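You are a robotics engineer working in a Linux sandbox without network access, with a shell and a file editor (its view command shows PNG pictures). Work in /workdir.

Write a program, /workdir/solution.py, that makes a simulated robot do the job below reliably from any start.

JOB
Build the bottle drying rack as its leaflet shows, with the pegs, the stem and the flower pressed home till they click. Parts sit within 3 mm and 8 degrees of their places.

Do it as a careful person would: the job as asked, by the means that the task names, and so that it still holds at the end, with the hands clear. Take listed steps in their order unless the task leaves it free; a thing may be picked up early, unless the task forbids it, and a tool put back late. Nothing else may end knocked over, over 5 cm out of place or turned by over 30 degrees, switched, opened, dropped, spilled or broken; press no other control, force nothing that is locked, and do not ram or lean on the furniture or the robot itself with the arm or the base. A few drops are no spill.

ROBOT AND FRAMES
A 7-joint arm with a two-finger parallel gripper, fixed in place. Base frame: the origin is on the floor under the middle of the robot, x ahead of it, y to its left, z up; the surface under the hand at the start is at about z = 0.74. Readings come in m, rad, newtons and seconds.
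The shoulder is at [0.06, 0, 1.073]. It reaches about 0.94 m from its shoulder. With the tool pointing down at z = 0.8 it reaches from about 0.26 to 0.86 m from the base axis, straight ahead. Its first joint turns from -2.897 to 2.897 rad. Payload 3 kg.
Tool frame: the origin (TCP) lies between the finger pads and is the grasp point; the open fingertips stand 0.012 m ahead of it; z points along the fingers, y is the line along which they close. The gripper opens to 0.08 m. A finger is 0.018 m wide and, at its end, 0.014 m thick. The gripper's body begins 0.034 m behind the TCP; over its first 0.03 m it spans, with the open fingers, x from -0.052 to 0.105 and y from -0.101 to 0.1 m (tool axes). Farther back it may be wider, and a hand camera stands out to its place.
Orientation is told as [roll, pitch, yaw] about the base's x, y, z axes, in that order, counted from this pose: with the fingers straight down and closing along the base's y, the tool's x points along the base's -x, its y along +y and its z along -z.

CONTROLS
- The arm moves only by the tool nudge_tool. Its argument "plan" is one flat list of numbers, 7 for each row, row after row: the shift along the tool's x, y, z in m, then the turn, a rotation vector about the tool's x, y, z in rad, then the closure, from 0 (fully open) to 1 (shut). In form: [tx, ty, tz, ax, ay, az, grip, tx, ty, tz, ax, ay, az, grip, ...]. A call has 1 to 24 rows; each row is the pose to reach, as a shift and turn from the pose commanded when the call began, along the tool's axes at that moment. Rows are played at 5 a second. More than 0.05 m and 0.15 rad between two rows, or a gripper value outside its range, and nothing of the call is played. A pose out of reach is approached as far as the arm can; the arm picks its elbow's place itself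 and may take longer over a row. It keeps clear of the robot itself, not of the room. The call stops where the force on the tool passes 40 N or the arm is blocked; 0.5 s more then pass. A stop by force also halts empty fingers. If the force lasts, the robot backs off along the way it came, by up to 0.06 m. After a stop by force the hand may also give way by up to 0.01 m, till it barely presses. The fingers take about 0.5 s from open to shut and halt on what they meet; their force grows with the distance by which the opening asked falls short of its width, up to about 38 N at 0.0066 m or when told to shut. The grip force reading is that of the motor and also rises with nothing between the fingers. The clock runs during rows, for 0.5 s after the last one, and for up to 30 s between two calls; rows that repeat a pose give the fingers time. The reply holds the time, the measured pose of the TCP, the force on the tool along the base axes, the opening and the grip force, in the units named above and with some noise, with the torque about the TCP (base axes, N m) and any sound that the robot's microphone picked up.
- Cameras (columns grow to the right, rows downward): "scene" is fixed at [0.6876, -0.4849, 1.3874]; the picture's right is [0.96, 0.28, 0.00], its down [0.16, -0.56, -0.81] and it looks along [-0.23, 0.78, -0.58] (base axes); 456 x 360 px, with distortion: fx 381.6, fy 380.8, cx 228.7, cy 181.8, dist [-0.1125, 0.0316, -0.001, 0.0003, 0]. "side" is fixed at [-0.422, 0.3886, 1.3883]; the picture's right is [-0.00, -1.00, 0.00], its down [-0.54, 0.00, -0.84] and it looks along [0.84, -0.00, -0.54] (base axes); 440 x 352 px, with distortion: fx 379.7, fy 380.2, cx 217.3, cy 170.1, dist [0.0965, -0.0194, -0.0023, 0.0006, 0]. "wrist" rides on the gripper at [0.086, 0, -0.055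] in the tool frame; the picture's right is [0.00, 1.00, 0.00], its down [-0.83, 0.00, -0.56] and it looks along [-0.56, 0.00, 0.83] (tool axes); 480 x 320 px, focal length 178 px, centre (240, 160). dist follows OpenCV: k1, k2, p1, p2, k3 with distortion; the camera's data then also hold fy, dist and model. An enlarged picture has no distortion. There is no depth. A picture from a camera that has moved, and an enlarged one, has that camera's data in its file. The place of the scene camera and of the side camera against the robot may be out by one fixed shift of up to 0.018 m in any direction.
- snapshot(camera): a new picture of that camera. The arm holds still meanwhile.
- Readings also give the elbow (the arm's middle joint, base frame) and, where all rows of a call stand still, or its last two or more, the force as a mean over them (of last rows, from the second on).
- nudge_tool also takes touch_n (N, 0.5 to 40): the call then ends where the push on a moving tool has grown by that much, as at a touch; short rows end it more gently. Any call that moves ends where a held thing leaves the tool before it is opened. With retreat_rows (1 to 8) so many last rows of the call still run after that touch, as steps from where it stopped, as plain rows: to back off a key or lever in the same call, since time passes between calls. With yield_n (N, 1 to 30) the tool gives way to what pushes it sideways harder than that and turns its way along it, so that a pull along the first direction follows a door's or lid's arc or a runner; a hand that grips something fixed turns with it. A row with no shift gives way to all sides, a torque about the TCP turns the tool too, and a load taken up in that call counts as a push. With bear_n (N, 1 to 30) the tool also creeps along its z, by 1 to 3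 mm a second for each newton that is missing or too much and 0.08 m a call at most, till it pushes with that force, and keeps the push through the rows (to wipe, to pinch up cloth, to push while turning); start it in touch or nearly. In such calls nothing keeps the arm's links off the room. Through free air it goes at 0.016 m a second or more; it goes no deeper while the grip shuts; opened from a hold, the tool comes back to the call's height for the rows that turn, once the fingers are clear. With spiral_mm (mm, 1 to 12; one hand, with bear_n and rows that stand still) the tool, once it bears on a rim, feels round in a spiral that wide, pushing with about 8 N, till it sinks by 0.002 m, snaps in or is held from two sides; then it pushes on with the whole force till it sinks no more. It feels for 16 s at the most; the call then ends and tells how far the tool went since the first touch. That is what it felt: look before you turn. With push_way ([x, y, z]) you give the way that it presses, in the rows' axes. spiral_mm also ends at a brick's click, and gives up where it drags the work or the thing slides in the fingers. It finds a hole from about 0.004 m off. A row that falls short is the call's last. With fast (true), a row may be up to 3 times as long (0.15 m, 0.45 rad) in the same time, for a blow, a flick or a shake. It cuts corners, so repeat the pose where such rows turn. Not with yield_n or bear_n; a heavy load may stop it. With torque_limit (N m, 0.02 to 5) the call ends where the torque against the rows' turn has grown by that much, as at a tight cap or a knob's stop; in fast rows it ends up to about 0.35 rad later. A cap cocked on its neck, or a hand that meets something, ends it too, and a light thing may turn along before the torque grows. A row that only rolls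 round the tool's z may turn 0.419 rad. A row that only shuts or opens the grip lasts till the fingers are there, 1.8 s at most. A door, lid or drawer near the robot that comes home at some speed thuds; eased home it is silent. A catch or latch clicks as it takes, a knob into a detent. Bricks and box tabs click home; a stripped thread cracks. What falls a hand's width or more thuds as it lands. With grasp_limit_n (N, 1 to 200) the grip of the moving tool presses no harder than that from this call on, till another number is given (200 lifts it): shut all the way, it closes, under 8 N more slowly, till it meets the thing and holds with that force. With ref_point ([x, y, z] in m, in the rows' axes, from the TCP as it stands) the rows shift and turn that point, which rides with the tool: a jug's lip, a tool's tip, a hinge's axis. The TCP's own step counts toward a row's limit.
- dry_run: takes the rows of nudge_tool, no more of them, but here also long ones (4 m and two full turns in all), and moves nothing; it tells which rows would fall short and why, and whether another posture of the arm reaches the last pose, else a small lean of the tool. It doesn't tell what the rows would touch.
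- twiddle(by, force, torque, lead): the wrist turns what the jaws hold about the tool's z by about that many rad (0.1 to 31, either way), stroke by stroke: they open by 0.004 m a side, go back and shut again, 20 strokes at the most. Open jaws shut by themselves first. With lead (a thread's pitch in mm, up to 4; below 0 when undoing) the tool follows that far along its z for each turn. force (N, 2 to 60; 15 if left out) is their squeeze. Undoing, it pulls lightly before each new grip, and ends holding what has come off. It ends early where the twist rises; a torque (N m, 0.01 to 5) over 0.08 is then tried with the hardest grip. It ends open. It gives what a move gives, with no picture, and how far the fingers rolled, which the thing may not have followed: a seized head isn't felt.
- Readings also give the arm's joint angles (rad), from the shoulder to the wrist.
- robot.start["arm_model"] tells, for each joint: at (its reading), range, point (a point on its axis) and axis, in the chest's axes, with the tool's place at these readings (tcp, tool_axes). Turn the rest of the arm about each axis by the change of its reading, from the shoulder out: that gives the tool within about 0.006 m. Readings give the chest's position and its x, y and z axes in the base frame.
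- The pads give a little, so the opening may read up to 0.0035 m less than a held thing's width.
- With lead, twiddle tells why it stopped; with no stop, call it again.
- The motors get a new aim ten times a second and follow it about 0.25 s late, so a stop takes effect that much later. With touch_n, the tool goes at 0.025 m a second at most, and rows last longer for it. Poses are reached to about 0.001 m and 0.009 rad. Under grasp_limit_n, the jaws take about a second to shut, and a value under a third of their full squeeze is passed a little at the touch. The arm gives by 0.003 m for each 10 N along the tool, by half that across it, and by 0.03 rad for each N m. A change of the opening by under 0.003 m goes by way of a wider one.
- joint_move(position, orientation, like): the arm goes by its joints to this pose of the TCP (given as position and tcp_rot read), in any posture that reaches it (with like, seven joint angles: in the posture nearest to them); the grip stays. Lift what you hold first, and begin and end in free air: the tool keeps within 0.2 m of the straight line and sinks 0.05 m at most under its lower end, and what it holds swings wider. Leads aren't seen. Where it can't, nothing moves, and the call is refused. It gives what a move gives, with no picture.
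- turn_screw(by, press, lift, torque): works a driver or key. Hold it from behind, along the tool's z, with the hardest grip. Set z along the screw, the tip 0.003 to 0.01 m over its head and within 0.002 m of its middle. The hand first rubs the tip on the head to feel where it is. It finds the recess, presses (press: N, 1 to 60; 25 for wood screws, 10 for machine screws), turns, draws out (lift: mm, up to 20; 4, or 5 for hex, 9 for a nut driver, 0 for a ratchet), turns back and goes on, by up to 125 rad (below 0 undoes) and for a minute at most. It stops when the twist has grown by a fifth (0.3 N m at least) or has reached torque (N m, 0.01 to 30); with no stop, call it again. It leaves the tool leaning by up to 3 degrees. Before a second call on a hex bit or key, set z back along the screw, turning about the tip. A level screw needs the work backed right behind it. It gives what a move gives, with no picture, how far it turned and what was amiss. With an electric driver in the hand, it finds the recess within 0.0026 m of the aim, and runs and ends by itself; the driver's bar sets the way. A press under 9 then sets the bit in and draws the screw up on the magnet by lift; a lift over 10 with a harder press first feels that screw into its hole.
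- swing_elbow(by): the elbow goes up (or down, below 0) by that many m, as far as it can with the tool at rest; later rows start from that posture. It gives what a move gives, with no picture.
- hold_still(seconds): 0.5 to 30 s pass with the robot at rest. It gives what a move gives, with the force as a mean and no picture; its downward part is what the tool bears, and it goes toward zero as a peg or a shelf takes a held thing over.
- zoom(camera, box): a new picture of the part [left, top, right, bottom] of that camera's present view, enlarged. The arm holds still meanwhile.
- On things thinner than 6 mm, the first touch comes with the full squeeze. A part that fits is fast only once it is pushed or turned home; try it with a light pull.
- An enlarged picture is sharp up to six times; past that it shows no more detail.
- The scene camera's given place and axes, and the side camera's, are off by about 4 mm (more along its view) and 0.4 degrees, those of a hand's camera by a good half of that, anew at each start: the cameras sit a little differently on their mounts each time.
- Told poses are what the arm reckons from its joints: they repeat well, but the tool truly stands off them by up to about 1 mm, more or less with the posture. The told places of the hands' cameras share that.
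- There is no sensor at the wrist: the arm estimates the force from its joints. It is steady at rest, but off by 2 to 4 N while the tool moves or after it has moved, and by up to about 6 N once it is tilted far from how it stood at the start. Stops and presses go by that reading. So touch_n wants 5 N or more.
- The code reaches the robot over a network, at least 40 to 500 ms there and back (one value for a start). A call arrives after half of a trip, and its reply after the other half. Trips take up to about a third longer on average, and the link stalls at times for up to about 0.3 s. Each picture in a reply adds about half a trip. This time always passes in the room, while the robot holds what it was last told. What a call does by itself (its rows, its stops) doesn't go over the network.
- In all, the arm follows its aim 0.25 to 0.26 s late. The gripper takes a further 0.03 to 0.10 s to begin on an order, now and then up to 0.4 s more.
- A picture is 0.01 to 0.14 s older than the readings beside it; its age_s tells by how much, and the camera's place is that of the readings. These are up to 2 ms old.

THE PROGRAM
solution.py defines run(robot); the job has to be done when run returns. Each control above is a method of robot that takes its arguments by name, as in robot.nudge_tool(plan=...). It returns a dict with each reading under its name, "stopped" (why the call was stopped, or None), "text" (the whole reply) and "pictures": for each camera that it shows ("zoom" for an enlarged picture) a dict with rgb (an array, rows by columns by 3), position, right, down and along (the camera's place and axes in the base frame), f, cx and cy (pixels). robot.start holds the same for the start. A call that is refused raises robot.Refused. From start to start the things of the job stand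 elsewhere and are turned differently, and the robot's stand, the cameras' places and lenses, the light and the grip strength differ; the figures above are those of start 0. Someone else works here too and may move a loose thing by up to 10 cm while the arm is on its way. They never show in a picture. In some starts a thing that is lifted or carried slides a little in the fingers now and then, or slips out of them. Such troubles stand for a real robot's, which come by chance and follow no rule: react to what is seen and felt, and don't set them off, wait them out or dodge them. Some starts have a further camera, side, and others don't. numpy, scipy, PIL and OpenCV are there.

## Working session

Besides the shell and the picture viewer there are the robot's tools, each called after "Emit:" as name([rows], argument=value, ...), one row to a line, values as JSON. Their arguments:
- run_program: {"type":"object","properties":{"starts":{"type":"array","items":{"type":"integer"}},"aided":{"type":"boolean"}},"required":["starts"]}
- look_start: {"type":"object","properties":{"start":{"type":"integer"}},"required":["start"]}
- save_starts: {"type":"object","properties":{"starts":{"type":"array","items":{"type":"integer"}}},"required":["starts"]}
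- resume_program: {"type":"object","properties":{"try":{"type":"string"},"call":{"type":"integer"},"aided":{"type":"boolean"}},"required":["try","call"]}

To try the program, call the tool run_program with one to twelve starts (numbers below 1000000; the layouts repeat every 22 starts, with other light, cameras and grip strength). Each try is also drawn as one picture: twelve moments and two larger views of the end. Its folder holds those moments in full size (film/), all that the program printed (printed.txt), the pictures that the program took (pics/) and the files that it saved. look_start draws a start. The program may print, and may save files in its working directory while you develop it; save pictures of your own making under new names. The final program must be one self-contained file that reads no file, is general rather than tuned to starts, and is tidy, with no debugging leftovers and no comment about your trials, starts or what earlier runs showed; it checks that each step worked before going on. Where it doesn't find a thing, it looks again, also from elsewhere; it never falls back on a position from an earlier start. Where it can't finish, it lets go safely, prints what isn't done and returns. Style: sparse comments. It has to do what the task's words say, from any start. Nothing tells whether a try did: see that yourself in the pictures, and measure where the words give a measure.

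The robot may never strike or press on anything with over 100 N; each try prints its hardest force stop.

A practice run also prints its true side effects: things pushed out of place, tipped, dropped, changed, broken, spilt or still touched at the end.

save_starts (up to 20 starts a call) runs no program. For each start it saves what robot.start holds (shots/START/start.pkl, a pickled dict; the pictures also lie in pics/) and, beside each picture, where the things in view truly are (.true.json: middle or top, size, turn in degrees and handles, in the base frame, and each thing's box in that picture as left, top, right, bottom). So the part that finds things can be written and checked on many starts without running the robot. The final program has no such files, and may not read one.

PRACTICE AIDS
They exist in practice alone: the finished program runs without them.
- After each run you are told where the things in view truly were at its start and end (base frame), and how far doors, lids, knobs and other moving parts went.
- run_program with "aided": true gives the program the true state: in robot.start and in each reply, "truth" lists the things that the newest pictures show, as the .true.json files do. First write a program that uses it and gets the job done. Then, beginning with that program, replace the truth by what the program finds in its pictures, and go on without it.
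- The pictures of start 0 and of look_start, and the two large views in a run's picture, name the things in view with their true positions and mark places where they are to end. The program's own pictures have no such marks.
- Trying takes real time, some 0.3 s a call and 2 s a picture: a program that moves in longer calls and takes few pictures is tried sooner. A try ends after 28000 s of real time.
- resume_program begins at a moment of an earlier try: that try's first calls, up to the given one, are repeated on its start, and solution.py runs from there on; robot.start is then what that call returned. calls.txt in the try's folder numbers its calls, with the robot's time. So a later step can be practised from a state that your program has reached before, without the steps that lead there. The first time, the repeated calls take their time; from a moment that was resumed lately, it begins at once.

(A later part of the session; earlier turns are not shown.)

```bash
cd /workdir && cat src/f_task.py
```

```text
# ---------------------------------------------------------------- task

ATTEMPTS = 15


def askew(offset, shape):
    """Whether a part's pose against its seat is too far off."""
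    turn = abs(heading(offset[:3, 0])) * bool(shape.fold)
    return norm(offset[:3, 3]) > 0.004 or lean(offset) > 0.055 or turn > 0.1


class Builder:
    """`held` is the part in the fingers, with its pose in the tool frame."""

    def __init__(self, robot):
        self.arm = Arm(robot)
        self.scene = Scene(self.arm)
        self.held = self.grasp = self.origin = None
        self.pads, self.offered = 0., False

    def travel(self, goal):
        """Goes over everything to the goal."""
        arm = self.arm
        arm.unwind()
        height = headroom(self.scene, arm.aim, goal, max(arm.width, arm.opening), self.held)
        way = [raised(T, height - T[2, 3]) for T in (arm.aim, goal)]
        if wrist_room(raised(goal, -0.09), self.scene.points()) < 0.015:
            arm.move(*way)
            arm.unwind(0.15)
            way = []
        arm.move(*way, goal)

    def pick(self, seat):
        """Fallen parts go first. If none can go straight to its seat, it is turned over, or the way is cleared."""
        scene, shape = self.scene, seat.shape
        things = [thing for thing in scene.loose if thing.shape is shape]

        def fitting(grasp):
            return placing(scene, seat, inv(grasp.local), grasp.loosened)[0]

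        fallen = [thing for thing in things if lean(thing.pose) > 0.5]
        direct = choose(scene, fallen, fitting) or choose(scene, things, fitting)
        choice = direct or removal(scene, things) or removal(scene, hindrances(scene, things))
        if not choice:
            raise Setback(f'no {shape.name} is within reach')
        self.take(*choice)
        self.arm.lift(0.03, 0.01)
        if not direct:
            self.lay(laying(scene, self.held, self.grasp.opening)[1])
            raise Setback(f'a {choice[0].shape.name} had to be laid down elsewhere')

    def take(self, thing, T, grasp):
        arm, scene, shape = self.arm, self.scene, thing.shape
        thing.pose = T
        blockers = near(scene.points([thing]), thing.middle, 0.2)

        def tool_at(distance):
            return backed(thing.pose @ grasp.local @ shift(-Y * self.pads), distance)

        def see(views):
            spread = [0.002, 0.002, 0.0015, 0.03, 0.03, 0.06 * bool(shape.fold)]
            found, quality = locate(shape, thing.pose, views, spread, blockers, thing.pose)
            if quality < 0.45 or norm(apply(found, grasp.point) - apply(T, grasp.point)) > 0.02:
                raise Setback(f'the {shape.name} is not where it was')
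            thing.pose = found

        arm.opening = grasp.opening
        self.travel(raised(tool_at(APPROACH), 0.06))
        first = arm.look()
        scene.check(first, thing)
        see([first])
        scene.shunned.append(tool_at(0))
        if arm.approach(tool_at(APPROACH + 0.002)):
            raise Setback(f'the hand met something on its way to the {shape.name}')
        second = arm.look(thing.skin)
        see([second])
        see([first, second])
        arm.move(tool_at(APPROACH))
        left = arm.feel(arm.aim[:3, 2] * APPROACH, 10, 0.004)
        low = lowest(tool_at(0), hand_boxes(grasp.opening)) < thing.skin[:, 2].min() + 0.003
        lying = lean(thing.pose) > 0.5
        caught = grasp.catches(shape, inv(arm.tool) @ thing.pose)
        if left > max(0.01 * caught, 0.005 * low):
            raise Setback(f'the hand met something at the {shape.name}')
        if left and caught and not lying:
            arm.lift(0.001)
        if low and lying and not left:
            arm.feel(-UP * 0.006, 6, 0.001)
        arm.grip(0)
        if abs(arm.width + 0.001 - grasp.width) > 0.0035:
            raise Setback(f'the grasp missed the {shape.name}')
        scene.shunned.pop()
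        scene.loose.remove(thing)
        self.held = Thing(shape, grasp.clamped(inv(arm.tool) @ thing.pose, self.pads))
        self.grasp, self.origin = grasp, thing.pose

    def see_held(self, view, blockers=()):
        held, tool = self.held, self.arm.tool
        T, quality = locate(held.shape, tool @ held.pose, [view], [0.001, 0.0007, 0.001, 0.025, 0.025, 0.005],
                            blockers, self.grasp.contact(tool @ held.pose), free=[1, 0, 1, 1, 1, 4])
        if quality < 0.4:
            raise Setback(f'the {held.shape.name} is not in the hand as it should be')
        held.pose = inv(tool) @ T
        self.pads += 0.3 * (np.clip(apply(held.pose, self.grasp.point)[1], -0.002, 0.002) - self.pads)

    def blockers(self, at):
        load = [apply(self.arm.tool, self.held.skin)] if self.held else []
        return joined([near(self.scene.points(base=False), at, 0.3), *load])

    def see_base(self, view, at, reach):
        scene = self.scene
        spread = np.array([0.6, 0.6, 0.1, 0.4, 0.4, 3]) * reach
        base, quality = fit(BASE, scene.base, [view], spread, reach, self.blockers(at), shift(at))
        if 0 < quality < 0.4:
            raise Setback('the base is not where it was')
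        scene.base = base

    def see_stem(self, view, top):
        scene = self.scene
        stem = next(thing for thing in scene.built() if thing.shape is STEM)
        blockers = self.blockers(top)
        blockers = blockers[STEM.distance(apply(inv(stem.pose), blockers)) > 0.002]
        T, quality = fit(STEM_TOP, stem.pose, [view], np.array([0.001, 0.001, 0.0004, 0.002, 0.002, 0]), 0.002,
                         blockers, shift(top))
        if quality > 0.45:
            scene.base = shift(apply(T @ inv(stem.pose), top) - top) @ scene.base

    def install(self, seat):
        arm, scene, held = self.arm, self.scene, self.held
        cost, local = placing(scene, seat, held.pose, self.grasp.loosened)
        if cost == np.inf:
            raise Setback(f'the {seat.shape.name} cannot be put in as it is held')

        def tool_at(height):
            return raised(scene.base @ local, height) @ inv(held.pose)

        def mouth():
            return apply(scene.base @ local, UP * seat.depth)

        self.travel(tool_at(seat.depth + 0.04))
        self.offered = True
        view = arm.look()
        self.see_base(view, mouth(), 0.004)
        self.see_held(view)
        if seat.on_stem:
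            self.see_stem(view, mouth())
        gap, play = (0.022, 0.001) if seat.on_stem else (0.012, 0.002)
        arm.clicked = False
        for aside in play * np.array([0, 0, 1, -1, 2, -2]):
            if not arm.approach(tool_at(seat.depth + gap)):
                around = mouth() - UP * 0.02 * seat.on_stem + circle(np.arange(8) * TURN / 8) * 0.045
                view = arm.look(np.r_[apply(arm.tool, held.skin), around])
                if seat.on_stem:
                    self.see_stem(view, mouth())
                else:
                    self.see_base(view, mouth(), 0.002)
                self.see_held(view, near(scene.points(base=False), mouth(), 0.15))
                arm.approach(shift(unit(arm.aim[:3, 0] * [1, 1, 0]) * aside) @ tool_at(seat.depth + 0.004))
            if self.push_home(seat, (scene.base @ local)[2, 3]):
                return self.release(seat)
            arm.lift(gap, 0.006)
        raise Setback(f'the {seat.shape.name} does not go in')

    def push_home(self, seat, level):
        """Tells whether the part went in; level is the height of its foot when it is home."""
        arm, held = self.arm, self.held

        def height():
            return (arm.tool @ held.pose)[2, 3] - level

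        if not arm.clicked:
            arm.feel(-UP * (height() + 0.006 if seat.clicks else min(height() + 0.002, 0.019)), 8)
        note('entered', round(height(), 4), 'of', round(seat.depth, 4), arm.clicked, arm.reading['ft_force'])
        entered = height() < seat.depth - 0.004
        if not seat.clicks:
            way = height() - fall(seat, held.pose)
            if entered and way > 0.001:
                arm.feel(-UP * (way + 0.001), 10, 0.004 if seat.on_stem else 0.002)
            return entered
        above_rim = height() - seat.depth
        if not entered and not arm.clicked:
            arm.spiral(18, 0.004)
            note('spiral', round(height(), 4), arm.clicked)
        for force in (18, 25, 30):
            if not arm.clicked and height() < above_rim + seat.depth - 0.002 + entered:
                arm.feel(-UP * (max(height(), 0) + force / 2500), force)
                note('pressed', round(height(), 4), arm.clicked, arm.reading['ft_force'])
        if arm.clicked and arm.push < 6:
            arm.feel(-UP * 0.005, 10, 0.001)
            note('after', round(height(), 4), arm.reading['ft_force'])
        if not arm.clicked and not entered:
            held.pose = inv(arm.tool) @ raised(arm.tool @ held.pose, -above_rim)
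        return arm.clicked

    def release(self, seat):
        arm = self.arm
        if arm.push > 6:
            arm.lift((arm.push - 3) / 3000)
        if seat.shape is HOOP and self.grasp.along is Y:
            self.wedge(seat)
        elif seat.shape is HOOP:
            foot = self.scene.base @ seat.local
            arm.move(foot @ spin(-0.04, Y) @ inv(foot) @ arm.aim)
        self.let_go()

    def wedge(self, seat):
        """A hoop tips in its sockets unless it is twisted against their walls, which the loosened fingers do softly."""
        arm, home = self.arm, self.scene.base @ seat.local
        upright, self.held = arm.aim, None
        for _ in range(5):
            arm.grip(self.grasp.width + 0.002)
            arm.opening = max(arm.opening, arm.width)
            arm.play(line(arm.aim, home @ spin(0.165) @ inv(home) @ upright))
            arm.opening = self.grasp.loosened
            arm.play(line(arm.aim, upright) + [upright])
            T = self.inspect(seat, [arm.look(apply(home, HOOP.skin))])
            if T is None or lean(inv(home) @ T) < 0.036:
                return
            upright = shift(-home[:3, 0] * 0.0004 * np.sign(T[:3, 2] @ home[:3, 0])) @ upright
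            arm.move(upright)

    def stand_up(self, seat, T):
        """A leaning hoop leaves no room for a finger at its top, so the fingers slide onto it from its outer leg."""
        arm, home = self.arm, self.scene.base @ seat.local
        self.grasp = grasps(HOOP)[0]
        cost, local = placing(self.scene, seat, inv(self.grasp.local), self.grasp.loosened)
        if cost == np.inf:
            raise Setback('the hoop cannot be reached in its seat')
        top = self.scene.base @ local @ self.grasp.local
        off = apply(inv(home) @ T, UP * 0.052)[0]
        aside = off - np.clip(off, -0.0027, 0.0027)
        before, beside, around = (shift(home[:3, :3] @ [x, y, -0.013]) @ top
                                  for x, y in ((aside, -0.051), (aside, -0.041), (0, -0.038)))
        arm.opening = 0.014
        self.travel(before)
        arm.move(beside, around, top, step=0.004)
        self.wedge(seat)
        self.let_go()

    def let_go(self):
        arm, self.held = self.arm, None
        if arm.opening < self.grasp.loosened:
            arm.grip(self.grasp.loosened)
        clear = backed(arm.aim, 0.025)
        arm.move(clear, raised(clear, 0.025), step=0.015)

    def inspect(self, seat, views, least=0.35):
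        """The pose of the part in its seat, or None if it is not there."""
        scene, home = self.scene, self.scene.base @ seat.local
        others = [thing for thing in scene.built() if norm(thing.pose - home) > 1e-6]
        blockers = joined(thing.skin for thing in others + scene.loose + [Thing(BASE, scene.base)])
        spread = [0.001, 0.001, 0.0015, 0.05, 0.05, 0.05 * bool(seat.shape.fold)]
        T, quality = locate(seat.shape, home, views, spread, near(blockers, home[:3, 3], 0.2), home)
        note('inspected', seat.shape.name, round(quality, 2), six(seat.offset(scene.base, T)))
        return T if quality > least and norm(seat.offset(scene.base, T)[:3, 3]) < 0.007 else None

    def straighten(self, seat, T):
        """Grips a part that stands in its seat and sets it right."""
        scene, thing = self.scene, Thing(seat.shape, T)
        if seat.shape is HOOP and seat.offset(scene.base, T)[2, 3] < 0.003:
            return self.stand_up(seat, T)
        scene.loose.append(thing)
        choice = choose(scene, [thing])
        if not choice:
            raise Setback(f'the {seat.shape.name} cannot be reached in its seat')
        self.take(*choice)
        T = self.arm.tool @ self.held.pose
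        home = T @ inv(seat.offset(scene.base, T))
        self.arm.move(raised(home, max(T[2, 3] - home[2, 3], 0)) @ inv(self.held.pose))
        self.arm.clicked = False
        if not self.push_home(seat, home[2, 3]):
            raise Setback(f'the {seat.shape.name} does not go in')
        self.release(seat)

    def confirm(self, seat):
        """A part that does not click is looked at once the fingers have left it."""
        for _ in range(4 * (not seat.clicks)):
            T = self.inspect(seat, [self.arm.look(apply(self.scene.base @ seat.local, seat.shape.skin))])
            if T is None:
                raise Setback(f'the {seat.shape.name} is not in its seat')
            if not askew(seat.offset(self.scene.base, T), seat.shape):
                return
            self.straighten(seat, T)
        if not seat.clicks:
            raise Setback(f'the {seat.shape.name} does not stay straight')

    def lay(self, tool):
        self.travel(raised(tool, 0.035))
        self.arm.feel(-UP * 0.037, 8)
        self.arm.grip(self.grasp.opening)
        self.let_go()

    def put_back(self):
        self.lay(self.origin @ inv(self.held.pose))

    def back_off(self):
        arm = self.arm
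        if self.held and arm.width < self.grasp.width / 2:
            self.held = None
        if not self.held:
            arm.grip(max(arm.opening, arm.width + 0.01))
            arm.move(backed(arm.aim, 0.02), step=0.01)

    def regroup(self, seat, attempt):
        """Finds out afresh how things stand; returns the pose of the part if it is in its seat."""
        scene = self.scene
        self.back_off()
        if self.held and attempt % 3 == 0:
            self.put_back()
        home = Thing(seat.shape, scene.base @ seat.local)
        if self.held:
            scene.find_base(scene.circle_round(home.middle))
            return None
        if self.offered:
            seated = self.inspect(seat, scene.circle_round(home.middle, home.surroundings), 0.5)
            if seated is not None:
                return seated
        scene.survey()

    def fill(self, seat):
        self.offered = seat.filled
        seat.filled = False
        for attempt in range(self.offered, ATTEMPTS):
            try:
                seated = self.regroup(seat, attempt) if attempt else None
                if seated is not None:
                    self.straighten(seat, seated)
                else:
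                    if not self.held:
                        self.pick(seat)
                    self.install(seat)
                self.confirm(seat)
                seat.filled = True
                return
            except Setback as setback:
                print(f'{seat.shape.name}: {setback}')
        raise Setback(f'the {seat.shape.name} could not be fitted')

    def review(self):
        """The hoops and the pot stand loose, and may have shifted since they were put in."""
        scene = self.scene
        loose = [seat for seat in scene.seats if not seat.clicks and not seat.on_stem]
        points = joined(apply(scene.base @ seat.local, seat.shape.skin) for seat in loose)
        for _ in range(3):
            views = scene.circle_round(points.mean(0), points)
            scene.base = locate(BASE, scene.base, views, [0.001, 0.001, 0.0003, 0.002, 0.002, 0.01],
                                scene.points(base=False))[0]
            poses = [(seat, self.inspect(seat, views)) for seat in loose]
            amiss = [seat for seat, T in poses if T is None or askew(seat.offset(scene.base, T), seat.shape)]
            if not amiss:
                return
            for seat in amiss:
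                self.fill(seat)

    def build(self):
        for attempt in range(4):
            try:
                self.scene.begin()
                break
            except Setback as setback:
                print(setback)
        else:
            raise Setback('the table could not be surveyed')
        for seat in self.scene.seats:
            self.fill(seat)
        self.review()

    def withdraw(self):
        for step in (self.back_off, lambda: self.held and self.put_back(), self.arm.rise):
            try:
                step()
            except Setback as setback:
                print(setback)


def run(robot):
    builder = Builder(robot)
    try:
        builder.build()
        print('The rack is built.')
    except Setback as setback:
        left = [seat.shape.name for seat in builder.scene.seats if not seat.filled]
        print(f'Stopped: {setback}. Not fitted: {", ".join(left) or "nothing, but the last check is not done"}.')
        builder.withdraw()
```

```bash
cd /workdir && cat src/a_geometry.py
```

```text
"""Builds the bottle drying rack, guided by the hand camera and by touch."""
import collections
import contextlib
import copy
import functools
import itertools

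import cv2
import numpy as np
from scipy import ndimage
from scipy.spatial import cKDTree
from scipy.spatial.transform import Rotation

norm, inv = np.linalg.norm, np.linalg.inv
X, Y, UP = np.eye(3)
TABLE = 0.74
TURN = 2 * np.pi
rng = np.random.default_rng(0)


# ---------------------------------------------------------------- poses

def unit(v):
    return v / np.maximum(norm(v, axis=-1, keepdims=True), 1e-12)


def ramp(x, low, high):
    return np.clip((x - low) / (high - low), 0, 1)


def wrap(angle):
    return (angle + np.pi) % TURN - np.pi


def rot(v):
    return Rotation.from_rotvec(v).as_matrix()


def rotvec(R):
    return Rotation.from_matrix(R).as_rotvec()


def pose(R=np.eye(3), p=(0, 0, 0)):
    T = np.eye(4)
    T[:3, :3], T[:3, 3] = R, p
    return T


def shift(v):
    return pose(p=v)


def spin(angle, axis=UP):
    return pose(rot(axis * angle))


def raised(T, height):
    return shift(UP * height) @ T


def backed(tool, distance):
    return tool @ shift(-UP * distance)


def twist(x):
    return pose(rot(x[3:6]), x[:3])


def apply(T, points):
    return points @ T[:3, :3].T + T[:3, 3]


def heading(v):
    return np.arctan2(v[1], v[0])


def lean(T):
    return np.arccos(np.clip(T[2, 2], -1, 1))


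def circle(angles):
    return np.stack([np.cos(angles), np.sin(angles), np.zeros_like(angles)], -1)


def grid(low, high, step):
    axes = [np.arange(a, b + 1e-9, step) for a, b in zip(low, high)]
    return np.stack(np.meshgrid(*axes, indexing='ij'), -1).reshape(-1, len(axes))


def thin(points, count):
    return points[rng.permutation(len(points))[:count]]


def near(points, centre, radius):
    return points[norm(points[:, :2] - centre[:2], axis=1) < radius]


def joined(clouds):
    return np.concatenate([np.zeros((0, 3)), *clouds])


def pointing_down(point, yaw=0., pitch=0.):
    """Tool pose; the camera looks along the yaw, and a positive pitch raises it."""
    return pose(rot(UP * yaw) @ rot(Y * (np.pi + pitch)), point)


# ---------------------------------------------------------------- shapes
# An outline is a list of (points, tangents, outward normals) as seen from an eye.

def flanks(a, b, radius, eye):
    axis = unit(b - a)
    toward = eye - a - axis * ((eye - a) @ axis)
    sine = min(radius / max(norm(toward), 1e-9), 0.999)
    count = int(np.clip(norm(b - a) / 0.003, 2, 20))
    line = a + np.outer((np.arange(count) + 0.5) / count, b - a)
    sides = [unit(toward) * sine + side * np.cross(axis, unit(toward)) * np.sqrt(1 - sine ** 2)
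             for side in (1, -1)]
    return [(line + radius * n, np.tile(axis, (count, 1)), np.tile(n, (count, 1))) for n in sides]


class Rod:
    def __init__(self, a, b, radius):
        self.a, self.b, self.radius = np.array(a, float), np.array(b, float), radius

    def distance(self, points, hollow=False):
        along = self.b - self.a
        t = np.clip((points - self.a) @ along / (along @ along), 0, 1)
        return norm(points - self.a - t[..., None] * along, axis=-1) - self.radius

    def outline(self, eye):
        return flanks(self.a, self.b, self.radius, eye)


class Tube:
    def __init__(self, low, high, radius, bore=0., chamfer=0., at=(0, 0)):
        self.a, self.b = np.r_[at, low], np.r_[at, high]
        self.radius, self.bore, self.chamfer = radius, bore, chamfer

    def distance(self, points, hollow=False):
        r = norm(points[..., :2] - self.a[:2], axis=-1)
        across = r - self.radius
        if hollow and self.bore:
            across = np.maximum(across, self.bore + self.chamfer - r)
        return np.maximum(across, np.maximum(self.a[2] - points[..., 2], points[..., 2] - self.b[2]))

    def outline(self, eye):
        out = circle(np.linspace(0, TURN, 20 if self.radius < 0.02 else 48, endpoint=False))
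        along = np.cross(UP, out)
        curves = flanks(self.a, self.b, self.radius, eye)
        for end, inward in ((self.a, UP), (self.b, -UP)):
            curves.append((end + self.radius * out, along, out))
            if self.bore and (end - eye) @ inward > 0:
                curves.append((end + inward * self.chamfer + self.bore * out, along, -out))
        return curves


class Egg:
    def __init__(self, centre, radii, yaw=0.):
        self.centre, self.axes = np.array(centre, float), rot(UP * yaw) * radii
        self.inverse = inv(self.axes)

    def distance(self, points, hollow=False):
        q = (points - self.centre) @ self.inverse.T
        return (norm(q, axis=-1) - 1) / np.maximum(norm(unit(q) @ self.inverse, axis=-1), 100)

    def outline(self, eye):
        w = self.inverse @ (eye - self.centre)
        u = unit(np.cross(w, [0.3, 0.9, 0.1]))
        basis = np.array([u, np.cross(unit(w), u), unit(w)])
        out = circle(np.linspace(0, TURN, 20, endpoint=False))
        sine = min(1 / norm(w), 0.999)
        q = (out * np.sqrt(1 - sine ** 2) + UP * sine) @ basis
        along = np.cross(UP, out) @ basis
        return [(self.centre + q @ self.axes.T, unit(along @ self.axes.T), unit(q @ self.inverse))]


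PINK, GREEN, YELLOW, PALE, BRIGHT = range(5)


class Shape:
    """Coloured solids in the thing's own frame: origin at its foot, z up.

    `fold` is its symmetry about z, 0 for a round thing.
    """

    def __init__(self, name, solids, fold, size):
        self.name, self.solids, self.fold = name, solids, fold
        self.colour = solids[0][0]
        size = np.array(size)
        step = max(0.002, (np.prod(size + 0.03) / 1e5) ** (1 / 3))
        points = grid(-size * [0.5, 0.5, 0] - 0.016, size * [0.5, 0.5, 1] + 0.016, step)
        points += rng.uniform(-0.5, 0.5, points.shape) * step
        each = np.array([solid.distance(points) for _, solid in solids])
        depth = each.min(0)
        tagged = np.c_[points, np.array([colour for colour, _ in solids])[each.argmin(0)]]
        self.inside = thin(tagged[(depth < -0.0015) & (depth > -0.005)], 100)
        self.around = thin(tagged[(depth > 0.008) & (depth < 0.015) & (points[:, 2] > 0)], 100)
        skin = points[abs(depth) < step / 2]
        self.skin = skin[np.unique(np.round(skin / 0.005), axis=0, return_index=True)[1]]
        self.middle = UP * size[2] / 2
        self.height = size[2]

    def distance(self, points, hollow=False):
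        return np.min([solid.distance(points, hollow) for _, solid in self.solids], axis=0)

    def outline(self, eye):
        """Points of the edges that the eye sees, with tangents, normals and colours."""
        curves = [(*curve, np.full(len(curve[0]), colour))
                  for colour, solid in self.solids for curve in solid.outline(eye)]
        points, along, out, colours = map(np.concatenate, zip(*curves))
        rays = points[:, None] + unit(eye - points)[:, None] * np.r_[0, np.geomspace(6e-4, 0.09, 28)][:, None]
        seen = self.distance(rays, hollow=True).min(1) > -0.0002
        return points[seen], along[seen], out[seen], colours[seen]

    def turns(self, step):
        span = TURN / max(self.fold, 1)
        return np.linspace(0, span, max(1, round(span / step)) if self.fold else 1, endpoint=False)

    def symmetries(self):
        count = self.fold or 36
        return [spin(i * TURN / count) for i in range(count)]

    def attitudes(self, tilts, ways, supports):
        """How it may have fallen, resting at these heights over the table."""
        turned = [spin(way) @ spin(tilt, Y) @ spin(roll) for tilt in tilts for way in ways for roll in self.turns(0.5)]
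        return [raised(T, TABLE + support - apply(T, self.skin)[:, 2].min()) for T in turned for support in supports]


def painted(colour, *solids):
    return [(colour, solid) for solid in solids]


def hoop_shape():
    bend = [(0, 0.013 + 0.02 * np.cos(a), 0.052 + 0.02 * np.sin(a)) for a in np.linspace(0, TURN / 4, 5)]
    half = np.array([(0, 0.033, 0.004), *bend])
    line = np.r_[half, half[::-1] * [1, -1, 1]]
    solids = [Rod(a, b, 0.004) for a, b in zip(line, line[1:])] + [Egg(line[i], 0.004) for i in (0, -1)]
    return Shape('hoop', painted(PINK, *solids), 2, (0.008, 0.074, 0.076))


def peg_shape(name, colour, height):
    ball = UP * (height - 0.007)
    solids = Tube(0, 0.012, 0.0055), Tube(0.012, 0.0155, 0.0095), Rod(UP * 0.019, ball, 0.0062), Egg(ball, 0.007)
    return Shape(name, painted(colour, *solids), 0, (0.019, 0.019, height))


def ring_shape(name, colour, reach):
    solids = [Tube(0, 0.026, 0.0125, 0.0065)]
    for out in circle((np.arange(4) + 0.5) * TURN / 4):
        elbow, tip = out * (reach - 0.008) + UP * 0.014, out * reach + UP * 0.032
        solids += [Rod(out * 0.012 + UP * 0.0076, elbow, 0.0029), Rod(elbow, tip, 0.0029), Egg(tip, 0.0035)]
    return Shape(name, painted(colour, *solids), 4, (1.6 * reach, 1.6 * reach, 0.035))


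def flower_shape():
    petals = [Egg(circle(a) * 0.0131 + UP * 0.017, (0.0089, 0.0074, 0.003), a) for a in np.arange(5) * TURN / 5]
    solids = painted(PINK, Tube(0, 0.016, 0.0123), *petals) + painted(YELLOW, Egg(UP * 0.02, (0.008, 0.008, 0.0037)))
    return Shape('flower', solids, 5, (0.044, 0.044, 0.024))


HOOP_SEATS = [(-0.0165 - 0.03 * i, -0.0485) for i in range(5)]
SHORT_SEATS = [(0.063, y) for y in (-0.065, 0, 0.065)]
TALL_SEATS = [(0.128, y) for y in (-0.065, 0, 0.065)]
STEM_SEAT, POT_SEAT = (-0.107, 0.051), (-0.017, 0.0545)
PLATE, SOCKET_TOP = 0.0198, 0.033


def base_shape():
    def sockets(colour, seats, radius, bore):
        return painted(colour, *[Tube(PLATE, SOCKET_TOP, radius, bore, 0.0015, seat) for seat in seats])

    legs = [(x, y + side) for x, y in HOOP_SEATS for side in (-0.033, 0.033)]
    solids = (sockets(PINK, legs, 0.0082, 0.0044) + sockets(YELLOW, SHORT_SEATS, 0.0098, 0.006)
              + sockets(GREEN, TALL_SEATS, 0.0098, 0.006) + sockets(PALE, [STEM_SEAT], 0.0098, 0.006)
              + painted(PALE, Tube(PLATE, 0.029, 0.0315, 0.0278, 0.0015, POT_SEAT)))
    shape = Shape('base', solids, 1, (0.32, 0.2, SOCKET_TOP))
    shape.skin = np.r_[shape.skin, grid((-0.16, -0.1, PLATE), (0.16, 0.1, PLATE), 0.01)]
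    return shape


def pot_shape():
    shape = Shape('pot', painted(PALE, Tube(0, 0.08, 0.027, 0.024)), 0, (0.054, 0.054, 0.08))
    out = circle(np.arange(40) * TURN / 40)
    rim, within, without = (np.c_[out * radius + UP * 0.08, np.full(40, BRIGHT)] for radius in (0.0255, 0.017, 0.035))
    shape.inside = np.r_[shape.inside[:40], rim, rim]
    shape.around = np.r_[shape.around[:40], within, without]
    return shape


BASE = base_shape()
HOOP = hoop_shape()
POT = pot_shape()
SHORT = peg_shape('short peg', YELLOW, 0.084)
TALL = peg_shape('tall peg', GREEN, 0.129)
STEM = Shape('stem', painted(PALE, Tube(0, 0.012, 0.0055), Tube(0.012, 0.084, 0.0092), Tube(0.084, 0.189, 0.006)),
             0, (0.018, 0.018, 0.189))
STEM_TOP = Shape('stem', STEM.solids[2:], 0, (0.018, 0.018, 0.189))
WIDE = ring_shape('wide ring', GREEN, 0.044)
SLEEVE = Shape('sleeve', painted(PALE, Tube(0, 0.04, 0.0104, 0.0062, 0.001)), 0, (0.021, 0.021, 0.04))
NARROW = ring_shape('narrow ring', YELLOW, 0.033)
FLOWER = flower_shape()

RAILS = grid((-0.006, -0.042, 0.014), (0.006, 0.042, 0.014), 0.012)
CUP = circle(np.arange(8) * TURN / 8) * 0.008 + UP * 0.012
HOLDERS = {HOOP: RAILS, SHORT: CUP, TALL: CUP, STEM: CUP}


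def leaflet_shape():
    def sheet(low, high, step):
        across, up = grid(low, high, step).T
        return np.c_[up * np.sin(0.52), across, 0.006 + up * np.cos(0.52)]

    edge = sheet((-0.21, 0), (0.21, 0.297), 0.003)[[0, 99, -1, -100, 0]]
    shape = Shape('leaflet', painted(PALE, *[Rod(a, b, 0.0005) for a, b in zip(edge, edge[1:])]), 1, (0.3, 0.42, 0.27))
    rim = np.r_[grid((-0.03, -0.21, 0.006), (-0.015, 0.21, 0.006), 0.015),
                sheet((-0.235, 0), (-0.235, 0.1), 0.005), sheet((0.235, 0), (0.235, 0.1), 0.005)]
    face = thin(sheet((-0.2, 0.01), (0.2, 0.16), 0.025), 100)
    shape.inside, shape.around = (np.c_[points, np.full(len(points), PALE)] for points in (face, rim))
    shape.skin = sheet((-0.21, 0), (0.21, 0.3), 0.012)
    return shape


LEAFLET = leaflet_shape()


class Thing:
    def __init__(self, shape, T):
        self.shape, self.pose = shape, T

    @property
    def skin(self):
        return apply(self.pose, self.shape.skin)

    @property
    def middle(self):
        return apply(self.pose, self.shape.middle)

    @property
    def surroundings(self):
        return self.middle + circle(np.arange(8) * TURN / 8) * (0.035 + 0.6 * self.shape.height)


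def box(x, y, z):
    return np.array([x, y, z], float).T


MOUNT = pose(np.array([[0, -0.827, -0.562], [1, 0, 0], [0, -0.562, 0.827]]), (0.086, 0, -0.055))
FINGER = ((0, 0.015), (-0.012, 0.012)), ((0.002, 0.021), (-0.022, -0.01)), ((0.004, 0.028), (-0.036, -0.02))


def hand_boxes(opening):
    """Fingers first, then the body, the camera and the flange, in the tool frame."""
    fingers = [box((-0.0095, 0.0095), sorted(side * (opening / 2 + np.array(y))), z)
               for side in (1, -1) for y, z in FINGER]
    return fingers + [box((-0.023, 0.023), (-0.102, 0.102), (-0.06, -0.034)),
                      box((-0.032, 0.032), (-0.104, 0.104), (-0.11, -0.055)),
                      box((-0.052, -0.02), (-0.017, 0.017), (-0.11, -0.045)),
                      box((0.066, 0.113), (-0.019, 0.019), (-0.09, -0.043)),
                      box((-0.05, 0.09), (-0.045, 0.045), (-0.16, -0.085))]


def box_distance(boxes, points):
    boxes = np.array(boxes)
    q = np.maximum(boxes[:, 0] - points[..., None, :], points[..., None, :] - boxes[:, 1])
    return (norm(np.maximum(q, 0), axis=-1) + np.minimum(q.max(-1), 0)).min(-1)


def corners(block):
    return block[grid((0, 0, 0), (1, 1, 1), 1).astype(int), np.arange(3)]
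```

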